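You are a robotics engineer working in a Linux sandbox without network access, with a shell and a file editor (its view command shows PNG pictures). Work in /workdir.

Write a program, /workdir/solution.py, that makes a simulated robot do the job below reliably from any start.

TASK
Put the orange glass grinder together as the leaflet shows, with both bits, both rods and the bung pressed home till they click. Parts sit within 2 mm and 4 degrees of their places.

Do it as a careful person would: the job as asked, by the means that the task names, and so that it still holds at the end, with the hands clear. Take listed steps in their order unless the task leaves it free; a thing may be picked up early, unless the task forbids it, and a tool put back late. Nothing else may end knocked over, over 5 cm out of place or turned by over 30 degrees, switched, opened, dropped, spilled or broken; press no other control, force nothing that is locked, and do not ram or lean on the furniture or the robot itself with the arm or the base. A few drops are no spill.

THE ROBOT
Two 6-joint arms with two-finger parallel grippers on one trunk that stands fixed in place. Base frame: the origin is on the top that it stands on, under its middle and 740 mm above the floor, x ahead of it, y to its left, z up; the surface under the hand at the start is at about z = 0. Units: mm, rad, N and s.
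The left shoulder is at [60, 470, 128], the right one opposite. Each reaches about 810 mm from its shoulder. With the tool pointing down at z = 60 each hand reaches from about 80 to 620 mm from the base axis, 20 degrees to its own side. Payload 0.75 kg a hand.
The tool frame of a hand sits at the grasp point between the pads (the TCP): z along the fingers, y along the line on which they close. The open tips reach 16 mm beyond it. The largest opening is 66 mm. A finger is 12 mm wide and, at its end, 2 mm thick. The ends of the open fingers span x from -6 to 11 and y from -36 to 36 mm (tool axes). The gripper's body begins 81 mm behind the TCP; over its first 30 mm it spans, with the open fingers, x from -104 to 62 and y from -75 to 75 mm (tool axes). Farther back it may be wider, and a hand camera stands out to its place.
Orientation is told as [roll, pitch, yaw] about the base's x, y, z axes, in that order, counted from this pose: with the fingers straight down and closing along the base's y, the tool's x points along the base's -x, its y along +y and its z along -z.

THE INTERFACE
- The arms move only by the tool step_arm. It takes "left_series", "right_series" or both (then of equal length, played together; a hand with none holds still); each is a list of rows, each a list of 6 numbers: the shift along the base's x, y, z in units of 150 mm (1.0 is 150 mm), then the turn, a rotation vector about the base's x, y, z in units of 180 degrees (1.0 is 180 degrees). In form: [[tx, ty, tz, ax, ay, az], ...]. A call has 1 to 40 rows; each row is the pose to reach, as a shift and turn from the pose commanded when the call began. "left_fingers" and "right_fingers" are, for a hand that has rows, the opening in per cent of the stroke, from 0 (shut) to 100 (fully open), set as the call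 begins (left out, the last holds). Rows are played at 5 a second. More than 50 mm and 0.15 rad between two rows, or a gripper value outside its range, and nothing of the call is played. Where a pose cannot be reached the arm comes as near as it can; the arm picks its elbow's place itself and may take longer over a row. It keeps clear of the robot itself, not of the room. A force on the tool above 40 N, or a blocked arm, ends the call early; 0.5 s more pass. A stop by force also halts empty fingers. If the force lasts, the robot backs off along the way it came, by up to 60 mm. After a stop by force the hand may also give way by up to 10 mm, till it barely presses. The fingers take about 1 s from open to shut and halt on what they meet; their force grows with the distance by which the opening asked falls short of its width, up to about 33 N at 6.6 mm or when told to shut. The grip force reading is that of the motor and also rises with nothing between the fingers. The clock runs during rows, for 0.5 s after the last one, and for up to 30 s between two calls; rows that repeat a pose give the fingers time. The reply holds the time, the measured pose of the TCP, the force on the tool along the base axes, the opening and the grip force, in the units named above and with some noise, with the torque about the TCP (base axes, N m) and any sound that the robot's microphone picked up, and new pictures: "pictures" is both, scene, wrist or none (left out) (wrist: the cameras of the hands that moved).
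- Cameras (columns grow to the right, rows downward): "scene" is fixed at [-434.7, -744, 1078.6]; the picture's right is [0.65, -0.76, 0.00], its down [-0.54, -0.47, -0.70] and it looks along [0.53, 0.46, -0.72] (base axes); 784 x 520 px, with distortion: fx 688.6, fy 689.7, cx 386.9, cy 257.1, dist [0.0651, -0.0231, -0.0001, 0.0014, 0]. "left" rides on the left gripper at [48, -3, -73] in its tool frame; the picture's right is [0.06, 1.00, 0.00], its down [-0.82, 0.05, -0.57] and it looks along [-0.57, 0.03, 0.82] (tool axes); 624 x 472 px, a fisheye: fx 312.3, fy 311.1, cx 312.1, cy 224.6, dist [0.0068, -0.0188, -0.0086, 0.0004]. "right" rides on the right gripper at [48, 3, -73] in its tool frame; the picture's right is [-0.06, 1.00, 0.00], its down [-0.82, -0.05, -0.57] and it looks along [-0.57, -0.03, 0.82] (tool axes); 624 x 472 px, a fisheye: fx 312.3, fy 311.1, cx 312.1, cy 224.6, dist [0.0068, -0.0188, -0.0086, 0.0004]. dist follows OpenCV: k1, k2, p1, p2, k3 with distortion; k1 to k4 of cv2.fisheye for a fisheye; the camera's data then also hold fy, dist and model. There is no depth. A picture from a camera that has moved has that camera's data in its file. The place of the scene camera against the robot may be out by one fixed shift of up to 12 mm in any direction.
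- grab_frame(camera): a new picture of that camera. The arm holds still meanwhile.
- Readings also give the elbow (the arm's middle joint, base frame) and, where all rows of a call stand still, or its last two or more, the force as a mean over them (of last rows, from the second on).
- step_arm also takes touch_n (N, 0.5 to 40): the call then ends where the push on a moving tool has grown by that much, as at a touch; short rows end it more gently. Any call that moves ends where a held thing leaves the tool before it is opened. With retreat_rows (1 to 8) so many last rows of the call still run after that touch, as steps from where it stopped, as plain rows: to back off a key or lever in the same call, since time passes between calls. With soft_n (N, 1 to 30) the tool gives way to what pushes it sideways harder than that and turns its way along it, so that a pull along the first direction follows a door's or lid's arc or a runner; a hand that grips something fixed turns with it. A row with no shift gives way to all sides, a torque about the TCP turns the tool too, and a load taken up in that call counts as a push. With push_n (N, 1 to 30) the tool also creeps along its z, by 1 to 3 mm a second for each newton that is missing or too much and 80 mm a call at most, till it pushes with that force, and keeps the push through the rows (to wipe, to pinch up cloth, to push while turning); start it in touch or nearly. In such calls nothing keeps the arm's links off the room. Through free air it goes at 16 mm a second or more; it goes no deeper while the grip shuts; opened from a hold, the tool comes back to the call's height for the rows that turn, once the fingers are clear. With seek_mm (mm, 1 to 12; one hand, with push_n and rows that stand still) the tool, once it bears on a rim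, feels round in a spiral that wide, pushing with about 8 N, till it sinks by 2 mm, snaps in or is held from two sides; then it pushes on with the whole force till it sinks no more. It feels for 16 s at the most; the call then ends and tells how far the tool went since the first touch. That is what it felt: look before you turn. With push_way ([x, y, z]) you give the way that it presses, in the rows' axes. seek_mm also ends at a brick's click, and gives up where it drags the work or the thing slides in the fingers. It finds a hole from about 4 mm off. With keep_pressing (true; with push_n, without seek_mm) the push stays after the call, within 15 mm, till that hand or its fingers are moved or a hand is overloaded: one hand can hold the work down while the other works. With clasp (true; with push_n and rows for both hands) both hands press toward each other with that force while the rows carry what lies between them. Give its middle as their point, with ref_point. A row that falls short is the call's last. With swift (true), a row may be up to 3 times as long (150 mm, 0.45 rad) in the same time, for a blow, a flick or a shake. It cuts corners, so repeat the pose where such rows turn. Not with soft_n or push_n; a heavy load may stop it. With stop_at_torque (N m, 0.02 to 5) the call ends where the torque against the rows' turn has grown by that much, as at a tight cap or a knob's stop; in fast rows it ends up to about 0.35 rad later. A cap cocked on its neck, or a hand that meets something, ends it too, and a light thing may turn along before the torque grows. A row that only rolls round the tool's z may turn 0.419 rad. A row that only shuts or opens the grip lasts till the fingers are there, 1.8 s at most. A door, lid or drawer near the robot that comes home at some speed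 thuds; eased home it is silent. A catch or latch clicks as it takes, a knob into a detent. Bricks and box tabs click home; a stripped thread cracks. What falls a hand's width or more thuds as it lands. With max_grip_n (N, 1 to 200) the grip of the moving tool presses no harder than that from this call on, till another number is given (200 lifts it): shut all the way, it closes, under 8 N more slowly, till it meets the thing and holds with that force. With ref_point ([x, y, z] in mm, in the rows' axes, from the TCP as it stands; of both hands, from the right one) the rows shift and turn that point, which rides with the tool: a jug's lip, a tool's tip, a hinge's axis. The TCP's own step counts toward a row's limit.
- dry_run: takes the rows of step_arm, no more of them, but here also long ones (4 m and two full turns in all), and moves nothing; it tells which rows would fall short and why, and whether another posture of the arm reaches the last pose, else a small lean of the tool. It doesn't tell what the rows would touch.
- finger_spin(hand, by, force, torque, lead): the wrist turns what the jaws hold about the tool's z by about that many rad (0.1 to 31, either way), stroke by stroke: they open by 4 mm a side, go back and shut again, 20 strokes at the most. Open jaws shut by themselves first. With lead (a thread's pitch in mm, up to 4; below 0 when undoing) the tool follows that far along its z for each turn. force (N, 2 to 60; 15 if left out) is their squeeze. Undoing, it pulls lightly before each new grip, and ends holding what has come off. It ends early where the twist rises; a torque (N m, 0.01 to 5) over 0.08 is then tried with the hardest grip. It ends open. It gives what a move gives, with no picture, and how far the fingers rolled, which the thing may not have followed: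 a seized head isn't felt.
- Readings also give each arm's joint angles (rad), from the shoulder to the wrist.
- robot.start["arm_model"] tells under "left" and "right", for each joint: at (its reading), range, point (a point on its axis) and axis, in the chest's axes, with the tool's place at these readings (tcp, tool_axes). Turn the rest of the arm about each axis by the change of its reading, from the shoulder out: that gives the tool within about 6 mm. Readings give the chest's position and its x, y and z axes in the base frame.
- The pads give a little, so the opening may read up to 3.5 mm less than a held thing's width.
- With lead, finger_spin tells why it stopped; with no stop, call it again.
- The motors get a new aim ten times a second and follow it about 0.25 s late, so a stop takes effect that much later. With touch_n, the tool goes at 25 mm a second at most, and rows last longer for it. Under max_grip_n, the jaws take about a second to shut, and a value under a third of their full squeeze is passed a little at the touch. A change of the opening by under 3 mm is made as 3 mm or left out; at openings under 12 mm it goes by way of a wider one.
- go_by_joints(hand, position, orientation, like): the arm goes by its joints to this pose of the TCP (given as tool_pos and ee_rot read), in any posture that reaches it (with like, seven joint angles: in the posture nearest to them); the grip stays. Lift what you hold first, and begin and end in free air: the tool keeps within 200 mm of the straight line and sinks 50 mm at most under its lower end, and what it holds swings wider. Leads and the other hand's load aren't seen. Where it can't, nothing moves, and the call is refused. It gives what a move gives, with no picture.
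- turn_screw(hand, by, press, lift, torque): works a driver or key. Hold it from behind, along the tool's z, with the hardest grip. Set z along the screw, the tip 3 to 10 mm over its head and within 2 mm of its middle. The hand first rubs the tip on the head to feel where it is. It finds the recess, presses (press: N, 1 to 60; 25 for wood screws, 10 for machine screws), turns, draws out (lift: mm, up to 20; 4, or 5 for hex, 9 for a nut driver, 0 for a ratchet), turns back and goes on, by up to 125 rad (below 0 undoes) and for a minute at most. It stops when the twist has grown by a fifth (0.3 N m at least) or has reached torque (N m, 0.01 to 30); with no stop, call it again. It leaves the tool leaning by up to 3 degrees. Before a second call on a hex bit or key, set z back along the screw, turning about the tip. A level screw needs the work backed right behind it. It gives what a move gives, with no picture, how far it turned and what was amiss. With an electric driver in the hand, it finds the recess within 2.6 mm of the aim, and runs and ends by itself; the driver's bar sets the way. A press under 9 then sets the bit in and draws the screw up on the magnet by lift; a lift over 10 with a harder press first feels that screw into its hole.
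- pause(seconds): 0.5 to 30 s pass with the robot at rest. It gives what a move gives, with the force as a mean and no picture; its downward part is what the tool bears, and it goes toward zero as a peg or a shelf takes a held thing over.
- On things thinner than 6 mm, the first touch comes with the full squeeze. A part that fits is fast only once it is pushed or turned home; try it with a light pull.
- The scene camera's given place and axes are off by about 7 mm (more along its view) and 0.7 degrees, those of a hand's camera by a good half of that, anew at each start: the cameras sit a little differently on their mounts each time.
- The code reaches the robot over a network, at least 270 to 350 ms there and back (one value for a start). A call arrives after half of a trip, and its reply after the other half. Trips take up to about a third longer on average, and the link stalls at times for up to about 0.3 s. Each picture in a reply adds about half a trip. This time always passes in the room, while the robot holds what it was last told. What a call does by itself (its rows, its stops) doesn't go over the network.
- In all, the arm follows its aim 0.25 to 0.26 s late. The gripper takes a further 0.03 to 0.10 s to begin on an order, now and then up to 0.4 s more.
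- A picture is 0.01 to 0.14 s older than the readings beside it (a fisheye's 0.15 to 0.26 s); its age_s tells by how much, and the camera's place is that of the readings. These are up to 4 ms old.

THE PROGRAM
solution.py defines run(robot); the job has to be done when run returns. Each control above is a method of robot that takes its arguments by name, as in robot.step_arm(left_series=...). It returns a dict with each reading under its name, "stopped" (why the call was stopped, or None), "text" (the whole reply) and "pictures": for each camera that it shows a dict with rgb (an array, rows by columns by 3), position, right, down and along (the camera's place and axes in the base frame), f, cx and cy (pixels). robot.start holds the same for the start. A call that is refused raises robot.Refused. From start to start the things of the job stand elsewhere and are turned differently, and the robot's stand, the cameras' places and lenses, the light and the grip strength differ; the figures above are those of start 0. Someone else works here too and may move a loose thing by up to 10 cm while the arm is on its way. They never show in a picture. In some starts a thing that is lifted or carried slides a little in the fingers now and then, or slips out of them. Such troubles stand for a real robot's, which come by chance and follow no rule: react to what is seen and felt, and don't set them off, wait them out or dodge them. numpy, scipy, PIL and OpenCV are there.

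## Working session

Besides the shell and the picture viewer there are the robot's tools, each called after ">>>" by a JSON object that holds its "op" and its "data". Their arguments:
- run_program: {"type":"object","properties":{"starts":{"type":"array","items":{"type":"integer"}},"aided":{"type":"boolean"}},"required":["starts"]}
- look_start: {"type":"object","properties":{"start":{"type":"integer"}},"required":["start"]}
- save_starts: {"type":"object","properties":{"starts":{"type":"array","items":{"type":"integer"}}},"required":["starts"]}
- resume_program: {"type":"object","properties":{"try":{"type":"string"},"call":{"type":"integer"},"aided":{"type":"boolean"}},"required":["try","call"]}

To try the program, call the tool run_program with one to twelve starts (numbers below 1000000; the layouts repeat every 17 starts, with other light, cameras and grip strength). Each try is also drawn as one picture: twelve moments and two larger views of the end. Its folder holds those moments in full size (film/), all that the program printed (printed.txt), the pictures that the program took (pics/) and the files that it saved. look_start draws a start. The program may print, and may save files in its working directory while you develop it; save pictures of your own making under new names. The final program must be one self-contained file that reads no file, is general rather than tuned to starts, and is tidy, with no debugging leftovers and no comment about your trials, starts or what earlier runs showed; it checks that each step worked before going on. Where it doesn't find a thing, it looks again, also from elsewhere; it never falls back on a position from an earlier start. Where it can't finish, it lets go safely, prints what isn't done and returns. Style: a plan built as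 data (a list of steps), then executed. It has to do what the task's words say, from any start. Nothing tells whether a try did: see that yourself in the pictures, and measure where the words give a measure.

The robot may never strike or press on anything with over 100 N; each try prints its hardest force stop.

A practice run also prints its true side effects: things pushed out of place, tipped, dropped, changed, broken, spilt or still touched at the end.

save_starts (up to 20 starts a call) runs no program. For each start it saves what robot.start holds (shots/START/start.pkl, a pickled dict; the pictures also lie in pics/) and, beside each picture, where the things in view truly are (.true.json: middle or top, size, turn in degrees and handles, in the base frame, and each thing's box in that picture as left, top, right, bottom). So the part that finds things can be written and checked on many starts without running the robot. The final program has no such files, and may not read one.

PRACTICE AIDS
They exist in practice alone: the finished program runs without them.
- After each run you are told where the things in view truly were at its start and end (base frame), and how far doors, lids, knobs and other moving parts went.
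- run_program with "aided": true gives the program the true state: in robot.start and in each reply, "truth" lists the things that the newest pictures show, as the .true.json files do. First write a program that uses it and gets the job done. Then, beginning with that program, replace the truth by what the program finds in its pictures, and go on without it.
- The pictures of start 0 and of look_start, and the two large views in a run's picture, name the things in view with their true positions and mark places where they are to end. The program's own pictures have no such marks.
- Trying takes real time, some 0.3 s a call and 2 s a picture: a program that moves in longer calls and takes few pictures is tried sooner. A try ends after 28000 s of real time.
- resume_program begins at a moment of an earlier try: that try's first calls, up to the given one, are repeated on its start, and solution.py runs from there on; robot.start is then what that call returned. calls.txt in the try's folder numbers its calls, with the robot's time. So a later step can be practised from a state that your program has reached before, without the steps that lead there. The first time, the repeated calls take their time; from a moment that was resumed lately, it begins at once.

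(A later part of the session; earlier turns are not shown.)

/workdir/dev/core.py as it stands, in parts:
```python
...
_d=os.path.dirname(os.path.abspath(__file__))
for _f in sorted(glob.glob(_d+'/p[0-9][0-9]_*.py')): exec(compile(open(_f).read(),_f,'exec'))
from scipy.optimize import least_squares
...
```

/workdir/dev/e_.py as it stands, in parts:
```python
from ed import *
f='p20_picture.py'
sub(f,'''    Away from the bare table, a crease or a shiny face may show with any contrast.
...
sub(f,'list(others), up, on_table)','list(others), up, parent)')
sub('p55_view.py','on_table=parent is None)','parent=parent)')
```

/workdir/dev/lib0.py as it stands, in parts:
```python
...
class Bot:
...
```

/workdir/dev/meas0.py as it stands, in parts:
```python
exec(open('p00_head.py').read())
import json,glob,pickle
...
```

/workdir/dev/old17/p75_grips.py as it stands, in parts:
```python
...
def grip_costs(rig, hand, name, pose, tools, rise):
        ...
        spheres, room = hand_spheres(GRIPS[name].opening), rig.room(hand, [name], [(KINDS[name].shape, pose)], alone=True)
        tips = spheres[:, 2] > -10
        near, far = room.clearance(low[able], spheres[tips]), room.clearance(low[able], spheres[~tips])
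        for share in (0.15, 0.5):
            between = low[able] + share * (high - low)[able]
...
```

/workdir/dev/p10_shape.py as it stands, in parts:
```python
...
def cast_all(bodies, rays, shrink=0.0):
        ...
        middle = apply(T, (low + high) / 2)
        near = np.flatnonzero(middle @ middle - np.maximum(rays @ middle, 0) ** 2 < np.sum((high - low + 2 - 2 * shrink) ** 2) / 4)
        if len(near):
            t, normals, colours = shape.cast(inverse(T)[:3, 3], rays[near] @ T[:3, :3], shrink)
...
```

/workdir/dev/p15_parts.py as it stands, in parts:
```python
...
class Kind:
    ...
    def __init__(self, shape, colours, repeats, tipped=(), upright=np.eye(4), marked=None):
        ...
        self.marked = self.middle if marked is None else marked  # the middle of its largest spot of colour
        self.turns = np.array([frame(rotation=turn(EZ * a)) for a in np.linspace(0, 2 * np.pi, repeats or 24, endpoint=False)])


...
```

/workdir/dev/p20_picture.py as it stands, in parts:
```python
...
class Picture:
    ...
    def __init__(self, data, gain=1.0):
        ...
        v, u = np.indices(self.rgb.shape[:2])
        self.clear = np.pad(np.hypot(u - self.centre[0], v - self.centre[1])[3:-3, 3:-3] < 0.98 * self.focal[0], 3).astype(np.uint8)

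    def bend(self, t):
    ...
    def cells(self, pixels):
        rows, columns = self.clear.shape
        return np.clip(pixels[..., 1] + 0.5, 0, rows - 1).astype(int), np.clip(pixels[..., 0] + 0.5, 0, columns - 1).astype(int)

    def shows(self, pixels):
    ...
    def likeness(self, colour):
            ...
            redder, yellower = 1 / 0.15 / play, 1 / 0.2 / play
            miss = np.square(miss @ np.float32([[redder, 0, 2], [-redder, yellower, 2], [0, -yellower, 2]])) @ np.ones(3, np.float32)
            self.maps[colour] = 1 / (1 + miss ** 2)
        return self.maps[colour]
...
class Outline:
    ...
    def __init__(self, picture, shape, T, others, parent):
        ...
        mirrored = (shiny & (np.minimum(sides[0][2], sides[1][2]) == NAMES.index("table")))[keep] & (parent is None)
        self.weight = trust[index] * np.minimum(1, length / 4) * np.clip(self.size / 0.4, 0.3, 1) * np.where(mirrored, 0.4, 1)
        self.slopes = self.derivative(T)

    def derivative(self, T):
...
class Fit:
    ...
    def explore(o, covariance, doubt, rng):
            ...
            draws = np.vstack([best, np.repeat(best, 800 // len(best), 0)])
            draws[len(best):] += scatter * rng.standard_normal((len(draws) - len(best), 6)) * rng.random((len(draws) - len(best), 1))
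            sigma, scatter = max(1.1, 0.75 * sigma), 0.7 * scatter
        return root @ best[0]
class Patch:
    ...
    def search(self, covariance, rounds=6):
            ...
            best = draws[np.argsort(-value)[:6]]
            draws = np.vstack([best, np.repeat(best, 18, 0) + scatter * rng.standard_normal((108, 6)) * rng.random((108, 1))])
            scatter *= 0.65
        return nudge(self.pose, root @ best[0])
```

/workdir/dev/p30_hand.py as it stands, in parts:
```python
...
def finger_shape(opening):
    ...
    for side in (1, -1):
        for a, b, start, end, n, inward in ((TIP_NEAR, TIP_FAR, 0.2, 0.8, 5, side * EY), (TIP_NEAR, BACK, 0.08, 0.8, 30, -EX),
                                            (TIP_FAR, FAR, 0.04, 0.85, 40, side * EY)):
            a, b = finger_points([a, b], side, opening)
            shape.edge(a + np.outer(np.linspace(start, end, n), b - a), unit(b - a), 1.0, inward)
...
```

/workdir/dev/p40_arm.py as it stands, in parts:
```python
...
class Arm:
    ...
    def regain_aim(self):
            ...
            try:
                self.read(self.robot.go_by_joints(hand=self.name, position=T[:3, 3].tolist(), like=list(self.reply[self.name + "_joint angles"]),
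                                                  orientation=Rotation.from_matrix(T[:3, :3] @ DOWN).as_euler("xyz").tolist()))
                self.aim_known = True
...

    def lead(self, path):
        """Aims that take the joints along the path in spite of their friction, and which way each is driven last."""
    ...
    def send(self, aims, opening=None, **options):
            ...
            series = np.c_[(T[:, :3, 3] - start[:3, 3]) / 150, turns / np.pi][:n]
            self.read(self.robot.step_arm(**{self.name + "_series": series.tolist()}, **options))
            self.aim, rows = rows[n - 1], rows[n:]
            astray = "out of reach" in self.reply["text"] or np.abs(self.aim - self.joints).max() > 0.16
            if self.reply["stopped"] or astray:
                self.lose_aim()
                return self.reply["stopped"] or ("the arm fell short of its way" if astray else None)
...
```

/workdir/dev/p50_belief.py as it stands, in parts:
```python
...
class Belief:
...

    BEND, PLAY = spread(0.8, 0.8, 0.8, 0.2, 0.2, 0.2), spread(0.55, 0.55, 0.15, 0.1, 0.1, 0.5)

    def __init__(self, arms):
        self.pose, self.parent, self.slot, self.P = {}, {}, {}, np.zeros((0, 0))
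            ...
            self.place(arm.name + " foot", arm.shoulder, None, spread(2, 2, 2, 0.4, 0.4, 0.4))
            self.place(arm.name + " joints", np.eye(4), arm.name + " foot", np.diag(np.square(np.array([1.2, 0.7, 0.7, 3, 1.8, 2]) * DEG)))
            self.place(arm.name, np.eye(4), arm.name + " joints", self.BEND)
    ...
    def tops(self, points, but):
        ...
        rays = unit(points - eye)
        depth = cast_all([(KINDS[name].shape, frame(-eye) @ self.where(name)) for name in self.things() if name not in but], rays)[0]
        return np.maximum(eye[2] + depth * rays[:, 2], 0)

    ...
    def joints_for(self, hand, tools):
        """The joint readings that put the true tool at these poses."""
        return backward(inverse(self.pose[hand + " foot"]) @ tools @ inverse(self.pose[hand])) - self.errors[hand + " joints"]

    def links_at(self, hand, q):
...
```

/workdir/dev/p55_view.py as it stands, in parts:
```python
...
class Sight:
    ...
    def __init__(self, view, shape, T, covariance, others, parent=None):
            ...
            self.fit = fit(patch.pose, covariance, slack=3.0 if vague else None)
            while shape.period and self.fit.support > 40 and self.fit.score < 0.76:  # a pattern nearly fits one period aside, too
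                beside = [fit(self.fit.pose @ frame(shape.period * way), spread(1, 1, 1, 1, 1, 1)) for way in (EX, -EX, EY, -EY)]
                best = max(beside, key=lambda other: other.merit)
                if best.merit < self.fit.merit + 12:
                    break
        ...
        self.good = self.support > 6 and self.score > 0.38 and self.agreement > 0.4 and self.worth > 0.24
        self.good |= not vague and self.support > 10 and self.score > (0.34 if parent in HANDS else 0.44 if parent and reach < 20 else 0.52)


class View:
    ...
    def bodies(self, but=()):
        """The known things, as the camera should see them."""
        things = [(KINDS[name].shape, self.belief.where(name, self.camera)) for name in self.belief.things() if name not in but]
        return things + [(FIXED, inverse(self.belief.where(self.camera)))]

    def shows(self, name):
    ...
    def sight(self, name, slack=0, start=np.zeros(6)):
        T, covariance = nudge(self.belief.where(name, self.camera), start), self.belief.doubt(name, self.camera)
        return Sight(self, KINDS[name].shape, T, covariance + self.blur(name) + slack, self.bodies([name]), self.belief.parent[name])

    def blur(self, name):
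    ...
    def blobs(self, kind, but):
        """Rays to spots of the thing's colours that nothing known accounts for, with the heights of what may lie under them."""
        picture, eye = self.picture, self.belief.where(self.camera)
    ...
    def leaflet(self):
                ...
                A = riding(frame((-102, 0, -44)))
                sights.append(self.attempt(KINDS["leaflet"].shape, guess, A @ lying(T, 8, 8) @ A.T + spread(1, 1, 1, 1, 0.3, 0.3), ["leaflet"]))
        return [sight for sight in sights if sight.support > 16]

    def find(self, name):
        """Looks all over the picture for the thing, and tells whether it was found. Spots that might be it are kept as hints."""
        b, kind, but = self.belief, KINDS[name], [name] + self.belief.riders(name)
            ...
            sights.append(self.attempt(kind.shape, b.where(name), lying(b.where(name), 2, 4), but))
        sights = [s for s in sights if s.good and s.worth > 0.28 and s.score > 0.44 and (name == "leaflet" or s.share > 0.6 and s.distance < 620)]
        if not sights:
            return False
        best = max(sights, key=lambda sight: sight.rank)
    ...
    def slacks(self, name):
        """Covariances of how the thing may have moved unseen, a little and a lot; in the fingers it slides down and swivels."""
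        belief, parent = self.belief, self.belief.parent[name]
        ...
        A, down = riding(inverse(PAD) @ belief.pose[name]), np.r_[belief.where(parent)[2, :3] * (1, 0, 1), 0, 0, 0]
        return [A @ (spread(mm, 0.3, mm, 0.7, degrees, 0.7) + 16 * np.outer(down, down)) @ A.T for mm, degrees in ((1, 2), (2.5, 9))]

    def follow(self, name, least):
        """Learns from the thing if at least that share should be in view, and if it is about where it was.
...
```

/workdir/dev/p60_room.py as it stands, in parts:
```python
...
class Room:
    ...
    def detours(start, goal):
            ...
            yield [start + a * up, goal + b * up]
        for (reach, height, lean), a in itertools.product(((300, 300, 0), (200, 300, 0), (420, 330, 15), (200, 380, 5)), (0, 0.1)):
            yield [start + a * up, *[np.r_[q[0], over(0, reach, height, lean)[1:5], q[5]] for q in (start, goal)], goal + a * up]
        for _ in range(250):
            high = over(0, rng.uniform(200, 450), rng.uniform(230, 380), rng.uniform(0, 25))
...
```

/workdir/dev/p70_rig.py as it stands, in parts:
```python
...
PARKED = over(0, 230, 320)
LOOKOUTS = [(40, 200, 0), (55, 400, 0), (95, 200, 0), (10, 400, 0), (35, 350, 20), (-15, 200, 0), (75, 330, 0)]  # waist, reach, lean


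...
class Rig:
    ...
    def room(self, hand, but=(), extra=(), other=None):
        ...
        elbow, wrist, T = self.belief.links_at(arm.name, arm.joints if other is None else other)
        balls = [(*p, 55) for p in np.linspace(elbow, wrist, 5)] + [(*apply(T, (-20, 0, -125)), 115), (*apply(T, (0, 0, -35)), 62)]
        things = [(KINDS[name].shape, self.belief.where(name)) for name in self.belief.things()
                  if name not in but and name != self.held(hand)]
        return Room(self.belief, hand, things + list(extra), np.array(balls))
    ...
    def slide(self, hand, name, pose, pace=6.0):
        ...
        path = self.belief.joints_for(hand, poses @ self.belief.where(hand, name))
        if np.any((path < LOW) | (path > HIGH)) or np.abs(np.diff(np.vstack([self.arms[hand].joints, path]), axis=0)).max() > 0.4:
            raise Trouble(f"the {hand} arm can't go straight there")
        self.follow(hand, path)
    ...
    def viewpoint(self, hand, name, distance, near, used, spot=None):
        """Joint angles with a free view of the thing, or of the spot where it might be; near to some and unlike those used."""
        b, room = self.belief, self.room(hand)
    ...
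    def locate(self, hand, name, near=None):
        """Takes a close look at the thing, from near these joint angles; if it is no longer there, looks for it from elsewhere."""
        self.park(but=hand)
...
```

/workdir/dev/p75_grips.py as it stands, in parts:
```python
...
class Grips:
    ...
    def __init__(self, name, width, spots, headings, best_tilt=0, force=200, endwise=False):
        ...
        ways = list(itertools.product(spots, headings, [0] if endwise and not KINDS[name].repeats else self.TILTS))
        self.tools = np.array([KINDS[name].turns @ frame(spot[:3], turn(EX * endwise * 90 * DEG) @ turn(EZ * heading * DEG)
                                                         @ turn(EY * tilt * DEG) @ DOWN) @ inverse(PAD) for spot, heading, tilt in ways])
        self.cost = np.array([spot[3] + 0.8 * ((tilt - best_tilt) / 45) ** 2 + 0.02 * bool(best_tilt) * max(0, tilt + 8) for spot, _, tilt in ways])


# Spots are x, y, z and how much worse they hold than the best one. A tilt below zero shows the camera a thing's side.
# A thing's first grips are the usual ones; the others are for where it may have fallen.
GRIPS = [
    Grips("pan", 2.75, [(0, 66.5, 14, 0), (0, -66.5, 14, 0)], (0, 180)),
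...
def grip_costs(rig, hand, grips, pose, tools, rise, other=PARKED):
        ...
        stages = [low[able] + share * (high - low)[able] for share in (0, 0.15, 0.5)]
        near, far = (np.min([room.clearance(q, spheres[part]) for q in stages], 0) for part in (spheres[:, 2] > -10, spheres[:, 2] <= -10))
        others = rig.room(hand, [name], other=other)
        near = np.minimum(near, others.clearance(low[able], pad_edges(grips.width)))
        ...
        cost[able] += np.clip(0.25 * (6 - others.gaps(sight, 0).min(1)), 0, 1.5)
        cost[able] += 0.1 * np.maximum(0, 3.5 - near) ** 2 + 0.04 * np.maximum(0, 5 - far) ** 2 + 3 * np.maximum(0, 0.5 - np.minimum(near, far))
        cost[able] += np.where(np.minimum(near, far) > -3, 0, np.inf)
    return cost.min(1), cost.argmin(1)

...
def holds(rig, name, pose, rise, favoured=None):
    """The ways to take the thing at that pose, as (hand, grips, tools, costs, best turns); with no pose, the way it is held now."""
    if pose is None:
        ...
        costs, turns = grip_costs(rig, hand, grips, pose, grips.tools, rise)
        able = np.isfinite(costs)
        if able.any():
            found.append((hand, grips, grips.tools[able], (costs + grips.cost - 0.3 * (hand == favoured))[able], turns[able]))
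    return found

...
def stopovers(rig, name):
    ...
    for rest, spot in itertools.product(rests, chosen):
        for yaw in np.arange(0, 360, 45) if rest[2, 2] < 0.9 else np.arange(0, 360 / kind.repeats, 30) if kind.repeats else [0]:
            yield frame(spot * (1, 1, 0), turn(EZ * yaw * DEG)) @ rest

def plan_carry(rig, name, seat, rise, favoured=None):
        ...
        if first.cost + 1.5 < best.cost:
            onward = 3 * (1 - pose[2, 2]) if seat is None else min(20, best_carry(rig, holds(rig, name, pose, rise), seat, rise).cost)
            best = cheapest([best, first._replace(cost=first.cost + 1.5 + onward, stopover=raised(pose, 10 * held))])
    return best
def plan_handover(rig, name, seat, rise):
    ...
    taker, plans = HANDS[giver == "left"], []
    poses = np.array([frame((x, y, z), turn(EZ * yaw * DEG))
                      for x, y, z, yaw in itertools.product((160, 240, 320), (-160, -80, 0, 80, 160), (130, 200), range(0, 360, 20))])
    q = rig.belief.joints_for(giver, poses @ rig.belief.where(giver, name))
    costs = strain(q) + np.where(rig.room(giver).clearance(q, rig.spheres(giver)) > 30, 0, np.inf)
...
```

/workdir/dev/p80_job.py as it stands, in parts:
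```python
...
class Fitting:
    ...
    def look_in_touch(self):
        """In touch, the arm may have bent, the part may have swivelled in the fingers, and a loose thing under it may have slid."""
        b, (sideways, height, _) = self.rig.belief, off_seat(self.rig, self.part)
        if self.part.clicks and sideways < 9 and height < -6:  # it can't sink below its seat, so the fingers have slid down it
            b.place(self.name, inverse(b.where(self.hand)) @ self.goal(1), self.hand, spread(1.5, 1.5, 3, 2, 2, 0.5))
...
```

```bash
cd /workdir/dev; cat > e41.py <<'E'
from ed import *
s=open('p00_head.py').read()
open('p00_head.py','w').write('''"""Puts the orange glass grinder together: pan, grid, bung, sponge, both bits, both rods and the shield.

The things are found in the pictures of the hand cameras, by fitting their known shapes. One filter keeps
track of the things and of the errors of the arms and cameras, so that a hand or the part in it can be
steered by sight. Each part is fetched, lined up over its seat, lowered by feel, pressed till it clicks
where it is a push fit, and then looked at. The steps stand in PLAN, at the end of the file.

Units are mm, rad and N unless degrees are named; a pose is a 4 x 4 matrix, in the base frame if no other is named.
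"""

'''+s)
sub('p10_shape.py','''        near = np.flatnonzero(middle @ middle - np.maximum(rays @ middle, 0) ** 2 < np.sum((high - low + 2 - 2 * shrink) ** 2) / 4)
''','''        aside = middle @ middle - np.maximum(rays @ middle, 0) ** 2
        near = np.flatnonzero(aside < np.sum((high - low + 2 - 2 * shrink) ** 2) / 4)
''')
sub('p15_parts.py','''        self.turns = np.array([frame(rotation=turn(EZ * a)) for a in np.linspace(0, 2 * np.pi, repeats or 24, endpoint=False)])
''','''        angles = np.linspace(0, 2 * np.pi, repeats or 24, endpoint=False)
        self.turns = np.array([frame(rotation=turn(EZ * angle)) for angle in angles])
''')
f='p20_picture.py'
sub(f,'''        self.clear = np.pad(np.hypot(u - self.centre[0], v - self.centre[1])[3:-3, 3:-3] < 0.98 * self.focal[0], 3).astype(np.uint8)
''','''        in_lens = np.hypot(u - self.centre[0], v - self.centre[1]) < 0.98 * self.focal[0]
        self.clear = np.pad(in_lens[3:-3, 3:-3], 3).astype(np.uint8)
''')
sub(f,'''        rows, columns = self.clear.shape
        return np.clip(pixels[..., 1] + 0.5, 0, rows - 1).astype(int), np.clip(pixels[..., 0] + 0.5, 0, columns - 1).astype(int)
''','''        return tuple(np.clip(pixels[..., 1 - k] + 0.5, 0, self.clear.shape[k] - 1).astype(int) for k in (0, 1))
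''')
sub(f,'''            miss = np.square(miss @ np.float32([[redder, 0, 2], [-redder, yellower, 2], [0, -yellower, 2]])) @ np.ones(3, np.float32)
''','''            weigh = np.float32([[redder, 0, 2], [-redder, yellower, 2], [0, -yellower, 2]])
            miss = np.square(miss @ weigh) @ np.ones(3, np.float32)
''')
sub(f,'''        self.weight = trust[index] * np.minimum(1, length / 4) * np.clip(self.size / 0.4, 0.3, 1) * np.where(mirrored, 0.4, 1)
''','''        self.weight = trust[index] * np.minimum(1, length / 4) * np.clip(self.size / 0.4, 0.3, 1)
        self.weight[mirrored] *= 0.4
''')
sub(f,'''            draws[len(best):] += scatter * rng.standard_normal((len(draws) - len(best), 6)) * rng.random((len(draws) - len(best), 1))
''','''            count = len(draws) - len(best)
            draws[len(best):] += scatter * rng.standard_normal((count, 6)) * rng.random((count, 1))
''')
sub(f,'''            draws = np.vstack([best, np.repeat(best, 18, 0) + scatter * rng.standard_normal((108, 6)) * rng.random((108, 1))])
''','''            strays = scatter * rng.standard_normal((108, 6)) * rng.random((108, 1))
            draws = np.vstack([best, np.repeat(best, 18, 0) + strays])
''')
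sub('p30_hand.py','''        for a, b, start, end, n, inward in ((TIP_NEAR, TIP_FAR, 0.2, 0.8, 5, side * EY), (TIP_NEAR, BACK, 0.08, 0.8, 30, -EX),
''','''        for a, b, start, end, n, inward in ((TIP_NEAR, TIP_FAR, 0.2, 0.8, 5, side * EY),
                                            (TIP_NEAR, BACK, 0.08, 0.8, 30, -EX),
''')
f='p40_arm.py'
between(f,'''            try:
                self.read(self.robot.go_by''','''    def lead(''','''            goal = dict(position=T[:3, 3].tolist(), like=list(self.reply[self.name + "_joint angles"]),
                        orientation=Rotation.from_matrix(T[:3, :3] @ DOWN).as_euler("xyz").tolist())
            with contextlib.suppress(self.robot.Refused):
                self.read(self.robot.go_by_joints(hand=self.name, **goal))
                self.aim_known = True

''')
sub(f,'''            self.read(self.robot.step_arm(**{self.name + "_series": series.tolist()}, **options))
''','''            try:
                self.read(self.robot.step_arm(**{self.name + "_series": series.tolist()}, **options))
            except self.robot.Refused as refusal:
                return f"refused: {refusal}"
''')
f='p50_belief.py'
sub(f,'''np.diag(np.square(np.array([1.2, 0.7, 0.7, 3, 1.8, 2]) * DEG)))''','''self.JOINT_ERRORS)''')
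sub(f,'''spread(0.55, 0.55, 0.15, 0.1, 0.1, 0.5)
''','''spread(0.55, 0.55, 0.15, 0.1, 0.1, 0.5)
    JOINT_ERRORS = np.diag(np.square(np.array([1.2, 0.7, 0.7, 3, 1.8, 2]) * DEG))
''')
sub(f,'''        depth = cast_all([(KINDS[name].shape, frame(-eye) @ self.where(name)) for name in self.things() if name not in but], rays)[0]
''','''        bodies = [(KINDS[name].shape, frame(-eye) @ self.where(name)) for name in self.things() if name not in but]
        depth = cast_all(bodies, rays)[0]
''')
sub(f,'''        return backward(inverse(self.pose[hand + " foot"]) @ tools @ inverse(self.pose[hand])) - self.errors[hand + " joints"]
''','''        unbent = inverse(self.pose[hand + " foot"]) @ tools @ inverse(self.pose[hand])
        return backward(unbent) - self.errors[hand + " joints"]
''')
f='p55_view.py'
sub(f,'''            while shape.period and self.fit.support > 40 and self.fit.score < 0.76:  # a pattern nearly fits one period aside, too
                beside = [fit(self.fit.pose @ frame(shape.period * way), spread(1, 1, 1, 1, 1, 1)) for way in (EX, -EX, EY, -EY)]
                best = max(beside, key=lambda other: other.merit)
''','''            # A pattern nearly fits one period aside, too.
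            while shape.period and self.fit.support > 40 and self.fit.score < 0.76:
                beside = [self.fit.pose @ frame(shape.period * way) for way in (EX, -EX, EY, -EY)]
                best = max((fit(pose, spread(1, 1, 1, 1, 1, 1)) for pose in beside), key=lambda other: other.merit)
''')
sub(f,'''        self.good |= not vague and self.support > 10 and self.score > (0.34 if parent in HANDS else 0.44 if parent and reach < 20 else 0.52)
''','''        enough = 0.34 if parent in HANDS else 0.44 if parent and reach < 20 else 0.52
        self.good |= not vague and self.support > 10 and self.score > enough
''')
sub(f,'''        things = [(KINDS[name].shape, self.belief.where(name, self.camera)) for name in self.belief.things() if name not in but]
        return things + [(FIXED, inverse(self.belief.where(self.camera)))]
''','''        b = self.belief
        things = [(KINDS[name].shape, b.where(name, self.camera)) for name in b.things() if name not in but]
        return things + [(FIXED, inverse(b.where(self.camera)))]
''')
sub(f,'''        T, covariance = nudge(self.belief.where(name, self.camera), start), self.belief.doubt(name, self.camera)
        return Sight(self, KINDS[name].shape, T, covariance + self.blur(name) + slack, self.bodies([name]), self.belief.parent[name])
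''','''        b = self.belief
        T, covariance = nudge(b.where(name, self.camera), start), b.doubt(name, self.camera) + self.blur(name) + slack
        return Sight(self, KINDS[name].shape, T, covariance, self.bodies([name]), b.parent[name])
''')
sub(f,'''with the heights of what may lie under them."""''','''with the heights of the tops under them."""''')
sub(f,'''                sights.append(self.attempt(KINDS["leaflet"].shape, guess, A @ lying(T, 8, 8) @ A.T + spread(1, 1, 1, 1, 0.3, 0.3), ["leaflet"]))
''','''                covariance = A @ lying(T, 8, 8) @ A.T + spread(1, 1, 1, 1, 0.3, 0.3)
                sights.append(self.attempt(KINDS["leaflet"].shape, guess, covariance, ["leaflet"]))
''')
sub(f,'''"""Looks all over the picture for the thing, and tells whether it was found. Spots that might be it are kept as hints."""''','''"""Tells whether the thing is found anywhere in the picture. Spots that might be it are kept as hints."""''')
sub(f,'''        sights = [s for s in sights if s.good and s.worth > 0.28 and s.score > 0.44 and (name == "leaflet" or s.share > 0.6 and s.distance < 620)]
''','''        sights = [s for s in sights if s.good and s.worth > 0.28 and s.score > 0.44
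                  and (name == "leaflet" or s.share > 0.6 and s.distance < 620)]
''')
sub(f,'''"""Covariances of how the thing may have moved unseen, a little and a lot; in the fingers it slides down and swivels."""''','''"""Covariances of the thing's unseen moves, small and large; in the fingers it slides down and swivels."""''')
sub(f,'''        return [A @ (spread(mm, 0.3, mm, 0.7, degrees, 0.7) + 16 * np.outer(down, down)) @ A.T for mm, degrees in ((1, 2), (2.5, 9))]
''','''        return [A @ (spread(mm, 0.3, mm, 0.7, degrees, 0.7) + 16 * np.outer(down, down)) @ A.T
                for mm, degrees in ((1, 2), (2.5, 9))]
''')
sub('p60_room.py','''        for (reach, height, lean), a in itertools.product(((300, 300, 0), (200, 300, 0), (420, 330, 15), (200, 380, 5)), (0, 0.1)):
            yield [start + a * up, *[np.r_[q[0], over(0, reach, height, lean)[1:5], q[5]] for q in (start, goal)], goal + a * up]
''','''        highs = [over(0, 300, 300), over(0, 200, 300), over(0, 420, 330, 15), over(0, 200, 380, 5)]
        for high, a in itertools.product(highs, (0, 0.1)):
            yield [start + a * up, *[np.r_[q[0], high[1:5], q[5]] for q in (start, goal)], goal + a * up]
''')
f='p70_rig.py'
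sub(f,'''LOOKOUTS = [(40, 200, 0), (55, 400, 0), (95, 200, 0), (10, 400, 0), (35, 350, 20), (-15, 200, 0), (75, 330, 0)]  # waist, reach, lean
''','''# Postures from which the table is looked over: waist (degrees inward), reach, lean (degrees).
LOOKOUTS = [(40, 200, 0), (55, 400, 0), (95, 200, 0), (10, 400, 0), (35, 350, 20), (-15, 200, 0), (75, 330, 0)]
''')
sub(f,'''        balls = [(*p, 55) for p in np.linspace(elbow, wrist, 5)] + [(*apply(T, (-20, 0, -125)), 115), (*apply(T, (0, 0, -35)), 62)]
''','''        balls = [(*p, 55) for p in np.linspace(elbow, wrist, 5)]
        balls += [(*apply(T, (-20, 0, -125)), 115), (*apply(T, (0, 0, -35)), 62)]
''')
sub(f,'''        if np.any((path < LOW) | (path > HIGH)) or np.abs(np.diff(np.vstack([self.arms[hand].joints, path]), axis=0)).max() > 0.4:
''','''        jumps = np.diff(np.vstack([self.arms[hand].joints, path]), axis=0)
        if np.any((path < LOW) | (path > HIGH)) or np.abs(jumps).max() > 0.4:
''')
sub(f,'''"""Joint angles with a free view of the thing, or of the spot where it might be; near to some and unlike those used."""''','''"""Joint angles with a free view of the thing, or of a spot where it might be; near some, unlike those used."""''')
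sub(f,'''"""Takes a close look at the thing, from near these joint angles; if it is no longer there, looks for it from elsewhere."""''','''"""Takes a close look at the thing from near these joint angles; if it has gone, looks for it from elsewhere."""''')
f='p75_grips.py'
between(f,'''        self.tools = np.array([KINDS''','''

# Spots are''','''        self.tools = np.array([KINDS[name].turns @ frame(spot[:3], turn(EX * endwise * 90 * DEG) @ turn(EZ * heading * DEG)
                                                         @ turn(EY * tilt * DEG) @ DOWN) @ inverse(PAD)
                               for spot, heading, tilt in ways])
        self.cost = np.array([spot[3] + 0.8 * ((tilt - best_tilt) / 45) ** 2 + 0.02 * bool(best_tilt) * max(0, tilt + 8)
                              for spot, _, tilt in ways])
''')
sub(f,'''        near, far = (np.min([room.clearance(q, spheres[part]) for q in stages], 0) for part in (spheres[:, 2] > -10, spheres[:, 2] <= -10))
''','''        tips = spheres[:, 2] > -10
        near, far = (np.min([room.clearance(q, spheres[part]) for q in stages], 0) for part in (tips, ~tips))
''')
sub(f,'''        cost[able] += 0.1 * np.maximum(0, 3.5 - near) ** 2 + 0.04 * np.maximum(0, 5 - far) ** 2 + 3 * np.maximum(0, 0.5 - np.minimum(near, far))
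        cost[able] += np.where(np.minimum(near, far) > -3, 0, np.inf)
''','''        least = np.minimum(near, far)
        cost[able] += 0.1 * np.maximum(0, 3.5 - near) ** 2 + 0.04 * np.maximum(0, 5 - far) ** 2
        cost[able] += np.where(least > -3, 3 * np.maximum(0, 0.5 - least), np.inf)
''')
sub(f,'''"""The ways to take the thing at that pose, as (hand, grips, tools, costs, best turns); with no pose, the way it is held now."""''','''"""The ways to take the thing at that pose, as (hand, grips, tools, costs, best turns); with none, as it is held."""''')
sub(f,'''        able = np.isfinite(costs)
        if able.any():
            found.append((hand, grips, grips.tools[able], (costs + grips.cost - 0.3 * (hand == favoured))[able], turns[able]))
''','''        costs = costs + grips.cost - 0.3 * (hand == favoured)
        able = np.isfinite(costs)
        if able.any():
            found.append((hand, grips, grips.tools[able], costs[able], turns[able]))
''')
sub(f,'''        for yaw in np.arange(0, 360, 45) if rest[2, 2] < 0.9 else np.arange(0, 360 / kind.repeats, 30) if kind.repeats else [0]:
''','''        upright_yaws = np.arange(0, 360 / kind.repeats, 30) if kind.repeats else [0]
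        for yaw in np.arange(0, 360, 45) if rest[2, 2] < 0.9 else upright_yaws:
''')
sub(f,'''            onward = 3 * (1 - pose[2, 2]) if seat is None else min(20, best_carry(rig, holds(rig, name, pose, rise), seat, rise).cost)
''','''            if seat is None:
                onward = 3 * (1 - pose[2, 2])
            else:
                onward = min(20, best_carry(rig, holds(rig, name, pose, rise), seat, rise).cost)
''')
sub(f,'''    poses = np.array([frame((x, y, z), turn(EZ * yaw * DEG))
                      for x, y, z, yaw in itertools.product((160, 240, 320), (-160, -80, 0, 80, 160), (130, 200), range(0, 360, 20))])
''','''    places = itertools.product((160, 240, 320), (-160, -80, 0, 80, 160), (130, 200))
    poses = np.array([frame(place, turn(EZ * yaw * DEG)) for place in places for yaw in range(0, 360, 20)])
''')
f='p80_job.py'
sub(f,'''"""In touch, the arm may have bent, the part may have swivelled in the fingers, and a loose thing under it may have slid."""''','''"""In touch, the arm may have bent, the part swivelled in the fingers, and a loose thing under it slid."""''')
sub(f,'''        if self.part.clicks and sideways < 9 and height < -6:  # it can't sink below its seat, so the fingers have slid down it
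''','''        if self.part.clicks and sideways < 9 and height < -6:  # it can't sink so low: the fingers have slid down it
''')
# even spacing between the files and their sections
import glob,re
files=sorted(glob.glob('p[0-9][0-9]_*.py'))
for i,f in enumerate(files):
    s=open(f).read().strip('\n')+'\n'
    s=re.sub(r'\n{4,}','\n\n\n',s)
    s=re.sub(r'(# -{20,} .*)\n+',r'\1\n\n',s)
    open(f,'w').write(('\n\n' if i else '')+s)
E
python3 e41.py && ./mkfinal.sh && awk 'length>125{print FNR": "$0}' /workdir/solution.py; cat > t_same.py <<'E'
"""t_same.py RUN UPTO extra.py : replays a log through the present sources and tells the largest difference in the rows"""
import sys
from core import *
for f in sys.argv[3:]: exec(open(f).read())
class Same(Replay):
    worst=0
    def __getattr__(s,name):
        def call(**k):
            if len(s.log)>=min(s.upto,len(s.L['log'])): raise Done()
            n,k0,r=s.L['log'][len(s.log)]
            if n!=name or set(k)!=set(k0): sys.stderr.write(f'diverged {len(s.log)+1}\n'); raise Done()
            for key in k:
                if not isinstance(k[key],str): Same.worst=max(Same.worst,np.abs(np.array(k[key])-k0[key]).max())
            s.log.append(0); return s.unpack(r)
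        return call
R=Same(sys.argv[1],int(sys.argv[2]))
print=lambda *a:None
try: run(R)
except Done: pass
sys.stderr.write(f'{len(R.log)} calls, worst {Same.worst}\n')
E
export OMP_NUM_THREADS=1; time python3 t_same.py 040_start6 840 x_over.py
```

```text
  2303  14867 116702 /workdir/solution.py
pan left 0.27 tilt -15 at [ 0. 66. 14.] w 2.75 False
   close left [34.45  0.66  0.98  0.2 ]
   grasp [0.57 0.13 0.23]
   close pan [14.06  0.56  4.09  0.45]
   rim 52.5 [0.39 2.25 0.6 ]
   rim 21.5 [0.16 2.99 1.3 ]
   rim 6 [0.43 1.56 2.02]
   felt [0.9 3.5 2.5] [ 1.1 -9.5 11.9]
   seen [0.8 3.5 2.5] 
   draw
   after True [0.77 0.36 0.18]
grid right -0.04 tilt 0 at [61.  0. 14.] w 3.2 False
   close right [24.54  0.46  0.02  0.28]
   grasp [0.53 0.4  0.4 ]
   close grid [13.95  2.08  1.32  0.47]
   rim 33.5 [0.26 1.04 0.32]
   rim 6.3 [0.39 1.1  0.9 ]
   felt [ 1.5 -1.7  1.2] [ 5.   4.6 17.8]
   seen [0.5 0.5 0.6] 
   after True [0.68 0.74 0.63]
bung right 0.0 tilt 0 at [ 0.  0. 14.] w 22 False
   close right [13.32  0.65 -1.38  0.3 ]
   grasp [0.28 0.05 0.44]
bung: let fall
bung right 0.55 tilt -22 at [ 0.  0. 16.] w 22 False
   close right [12.62  0.44 -0.35  0.08]
   grasp [ 0.35 -0.11  0.29]
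bung: stopped in row 8 (right hand): the held thing left the tool; the commanded pose is now the measured one
bung right 0.46 tilt 0 at [ 0.  0. 14.] w 22 False
   close right [13.45  0.24  0.49  0.17]
   grasp [ 0.5  -2.47  0.5 ]
   close bung [14.34  0.68  0.98  0.61]
   rim 7 [0.42 2.65 0.6 ]
   felt [1.4 1.4 0.6] [ 0.8  2.3 14.2]
   seen [1.5 1.8 0.4] 
   circle 1.3 4 [1.9 1.9 0.3] [2.2 1.8 5.1]  
   circle 1.3 4 [1.8 1.8 0.1] [1.1 1.9 9.2]  
   circle 1.3 4 [1.8 1.8 0.2] [-0.3 -2.3  9.2]  
   circle 1.3 4 [1.8 1.7 0.4] [ 0.8  0.8 15.9]  
   circle 1.3 4 [1.6 1.7 0.3] [-0.6 -0.6 17. ]  
   circle 1.3 4 [1.3 1.6 0.4] [ 0.2  0.7 22.2]  
   circle 1.3 4 [1.  1.6 0.1] [-1.8 -1.3 24.9]  
   circle 1.3 4 [0.6 1.4 0.3] [-2.1 -2.8 24.5]  
   circle 1.3 4 [0.7 1.5 0.4] [ 0.6  2.  36.7]  
   circle 1.3 0 [0.8 1.7 0.5] [ 0.7  1.3 36.5]  
   circle 1.3 0 [0.8 1.7 0.5] [-1.7 -3.6 34.2]  
   circle 1.3 0 [0.8 1.7 0.5] [ 1.5  3.8 39.2]  
   circle 1.3 0 [0.8 1.8 0.6] [-0.8 -0.9 32.5]  
bung: it didn't click
   close bung [16.2   1.64  1.07  0.27]
bung left 19.47 tilt 45 at [ 0.  0. 10.] w 22 True
   close left [13.54  0.73 -0.41  0.1 ]
   grasp [ 0.55 -0.76  0.38]
   close bung [18.64  0.45 -0.82  0.37]
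bung right 2.62 tilt -60 at [ 0.  0. 16.] w 22 False
bung: lost sight of it on the way down
bung right 2.98 tilt -53 at [ 0.  0. 16.] w 22 False
   close right [9.07 1.01 0.81 0.39]
   grasp [ 0.59 -1.12  0.26]
   close bung [14.53  2.21 -0.05  0.49]
   rim 7 [0.19 3.1  0.48]
   circle 1.5 1 [0.6 4.9 0.5] [ 0.4  0.3 10.5]  
   felt [0.4 4.3 0.8] [-1.7 -1.2 13.1]
   seen [0.4 4.5 2.1] 
   circle 1.3 4 [0.6 4.8 1.6] [0.4 0.4 4.5]  
   circle 1.3 4 [0.4 4.6 2.4] [-0.6  0.   8.9]  
   circle 1.3 4 [0.7 4.2 1.1] [-0.4  0.8 11.1]  
   circle 1.3 4 [0.6 3.4 0.8] [-0.5  0.1 15.6]  
   circle 1.3 4 [ 0.2 -0.1  0.3] [-0.8  1.1 18.1] CLICK 
   circle 1.3 4 [ 0.1 -0.3  0.4] [-1.3 -1.4 23.1] CLICK 
   after True [0.04 0.14 0.43]
   off middle [-0.65  0.44  0.05 -0.04  0.03 -0.21] 0.9
grid right -0.06 tilt 0 at [-61.   0.  14.] w 3.2 False
   close right [25.96  0.67  1.53  0.44]
   grasp [0.59 0.68 0.22]
   middle True [-0.4   0.4   0.35 -0.    0.09 -0.2 ]
   middle True [-0.31  0.25  0.41  0.04  0.12 -0.2 ]
   middle True [-0.23  0.07  0.42  0.1   0.16  0.02]
   off middle [-0.08 -0.1   0.17  0.01  0.02  0.02] 0.14
sponge right -0.13 tilt 0 at [ 0.  0. 36.] w 26 False
   close right [21.25  1.05  1.21  0.14]
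   grasp [ 0.42 -2.49  0.31]
sponge: let fall
sponge left -0.11 tilt -15 at [ 0.  0. 36.] w 26 False
   close left [23.53  0.6   5.3   0.3 ]
   grasp [ 0.26 -2.44  0.84]
   close sponge [13.9   0.65  1.17  0.63]
   rim 22 [0.41 2.03 0.83]
   felt [1.2 0.3 1.1] [  5.5 -14.3   7.6]
   seen [0.3 0.2 0.8] 
   after True [0.26 0.49 0.67]
   off middle [-0.42  0.01  0.12  0.06 -0.03  0.07] 0.46
large bit right -0.22 tilt -15 at [ 0.  0. 13.] w 19 False
   close right [23.71  0.97 -0.18  0.43]
   grasp [0.44 0.89 0.44]
large bit: let fall
large bit right 0.3 tilt -30 at [ 0.  0. 16.] w 19 False
   close right [24.64  1.08  1.31  0.3 ]
   grasp [0.58 0.65 0.27]
   close large bit [13.64  0.83  0.24  0.41]
   rim 30.5 [0.69 0.3  0.87]
   felt [0.1 7.1 0.5] [-1.8 -3.6 13.2]
   seen [0.  6.6 0.7] 
   circle 1.3 4 [0.  6.6 0.8] [1.4 0.4 4.5]  
   circle 1.3 4 [0.  6.2 0.8] [1.5 0.  7.4]  
      only ['stand', 'grid', 'large bit']
   circle 1.3 4 [0.1 5.7 1.1] [-0.1  0.4 10. ]  
      only ['grid', 'large bit']
   circle 1.3 4 [0.1 4.8 0.9] [ 3.4  5.2 10.9]  
      only ['grid', 'large bit']
   circle 1.3 4 [0.2 0.1 0.9] [ 2.7  4.3 15.8] CLICK 
      only ['grid', 'large bit']
   circle 1.3 4 [ 0.4 -0.1  1. ] [ 2.9  3.  24.4] CLICK 
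   after True [0.1  0.45 0.56]
small bit right -0.07 tilt -7 at [0. 0. 9.] w 14 False
   close right [19.59  0.5   0.73  0.12]
   grasp [ 0.28 -1.64  0.22]
      only ['stand', 'grid', 'small bit']
   close small bit [19.96  1.38  0.68  1.66]
      only ['stand', 'grid', 'small bit']
      only ['stand', 'grid', 'small bit']
   close small bit [11.07  1.92  1.87  0.41]
      only ['stand', 'grid', 'small bit']
   rim 8 [0.21 0.99 0.4 ]
      only ['stand', 'grid', 'small bit']
      only ['stand', 'grid', 'small bit']
   circle 1.5 1 [0.7 7.4 3.8] [-5.  -5.5  3.9]  
      only ['stand', 'grid', 'small bit']
   circle 2 1 [0.7 7.2 5.3] [-3.6 -5.2  6.5]  
      only ['stand', 'grid', 'small bit']
   upright [ 5.4  8.3 13.   0.6] [1.  7.4 2.5]
      only ['stand', 'grid', 'small bit']
   circle 2.5 1 [1.9 8.8 8.7] [-0.8  2.7  8.6]  
      only ['stand', 'grid', 'small bit']
   upright [-8.5  6.4 10.   1.4] [1.  6.5 4.5]
      only ['stand', 'grid', 'small bit']
   circle 3 1 [0.8 5.3 4.9] [-0.5  0.4 13.5]  
   upright [ 5.   7.6 13.   0.4] [0.9 5.5 3.2]
   felt [0.9 5.4 3.2] [ 2.5  9.5 15.1]
      only ['stand', 'grid', 'small bit']
   seen [0.8 5.4 3.4] 
   circle 1.3 4 [0.7 5.7 3.3] [0.9 1.  5.1]  
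   circle 1.3 4 [0.6 5.6 3.3] [0.5 0.9 6.1]  
      only ['stand', 'grid', 'small bit']
   circle 1.3 4 [0.6 5.5 3.4] [-1.   0.7 10.8]  
   circle 1.3 4 [0.6 5.  3.4] [ 0.3  3.2 15.1]  
   circle 1.3 4 [0.9 1.4 3.3] [-0.1 -0.1 15. ] CLICK 
   circle 1.3 4 [0.8 0.5 1.5] [ 1.9  6.3 24.4] CLICK 
   after True [0.29 0.55 0.8 ]
first rod left -0.28 tilt -15 at [ 0.  0. 33.] w 10 False
   close left [26.68  0.89 -1.2   0.54]
   grasp [ 0.49 -0.37  0.71]
   close first rod [23.77  1.26 -0.73  0.45]
   rim 14 [1.27 0.48 0.49]
   felt [0.6 2.4 1.2] [ 4.3 -6.5 13.5]
   seen [0.7 2.9 1.2] 
   circle 1.3 4 [1.  2.8 1.2] [ 1.6 -2.8  4.5]  
   circle 1.3 4 [1.  2.5 1.1] [ 3.  -6.2 10.8]  
   circle 1.3 4 [0.4 1.1 0.7] [-0.3  0.2  9.4] CLICK 
   circle 1.3 4 [0.5 1.3 0.3] [-4.2  5.7 13.7] CLICK 
   circle 1.3 4 [0.4 1.2 0.7] [ 0.7 -2.3 22.5] CLICK 
   after True [0.61 1.67 0.24]
second rod left -0.26 tilt -15 at [ 0.  0. 33.] w 10 False
   close left [26.21  2.02  0.67  0.49]
   grasp [ 0.37 -0.4   0.27]
second rod: let fall
second rod: no way to take hold of it
second rod: no way to take hold of it
second rod: no way to take hold of it
second rod: no way to take hold of it
second rod: no way to take hold of it
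second rod: no way to take hold of itdiverged 834
833 calls, worst 0

real	4m47.626s
user	4m40.233s
sys	0m0.436s
```

```bash
cd /workdir/dev; export OMP_NUM_THREADS=1; grep -n "bung" /workdir/runs/040_start6/notes.txt | head -30; python3 cl.py 040_start6 205 330 bung | grep look | awk 'NR%3==0' | cut -c1-100
```

```text
21:[167] bung right 0.0 tilt 0 at [ 0.  0. 14.] w 22 False
24:[186] bung: DROPPED at [ 2. 46.  0.]
25:[189] bung: let fall
26:[194] bung right 0.55 tilt -22 at [ 0.  0. 16.] w 22 False
29:[215] bung: stopped in row 8 (right hand): the held thing left the tool; the commanded pose is now the measured one
30:[219] bung right 0.46 tilt 0 at [ 0.  0. 14.] w 22 False
33:[248]    close bung [14.34  0.68  0.98  0.61]
50:[289] bung: it didn't click
51:[297]    close bung [16.2   1.64  1.07  0.27]
52:[307] bung left 19.47 tilt 45 at [ 0.  0. 10.] w 22 True
55:[332]    close bung [18.64  0.45 -0.82  0.37]
56:[343] bung right 2.62 tilt -60 at [ 0.  0. 16.] w 22 False
57:[346] bung: lost sight of it on the way down
58:[351] bung right 2.98 tilt -53 at [ 0.  0. 16.] w 22 False
61:[378]    close bung [14.53  2.21 -0.05  0.49]
214 look bung [278.0, -156.0, 145.0] -85.0/58
224 look bung [278.0, -141.0, 108.0] -141.0/180
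241 look bung [276.0, -145.0, 150.0] -142.0/180
246 look bung [281.0, -155.0, 138.0] 82.0/180
257 look bung [280.0, -156.0, 109.0] 82.0/179
265 look bung [281.0, -155.0, 107.0] 81.0/180
271 look bung [281.0, -156.0, 107.0] 81.0/180
277 look bung [280.0, -157.0, 107.0] 81.0/180
283 look bung [280.0, -157.0, 107.0] 81.0/180
293 look bung [218.0, 83.0, 67.0] -167.0/179
307 look bung [221.0, 80.0, 10.0] -169.0/180
313 look bung [221.0, 80.0, 10.0] -169.0/180
328 look bung [200.0, 191.0, 60.0] -2.0/91
```

```bash
cd /workdir/dev; ./mk.sh x_log.py
```

```text
(no output)
```

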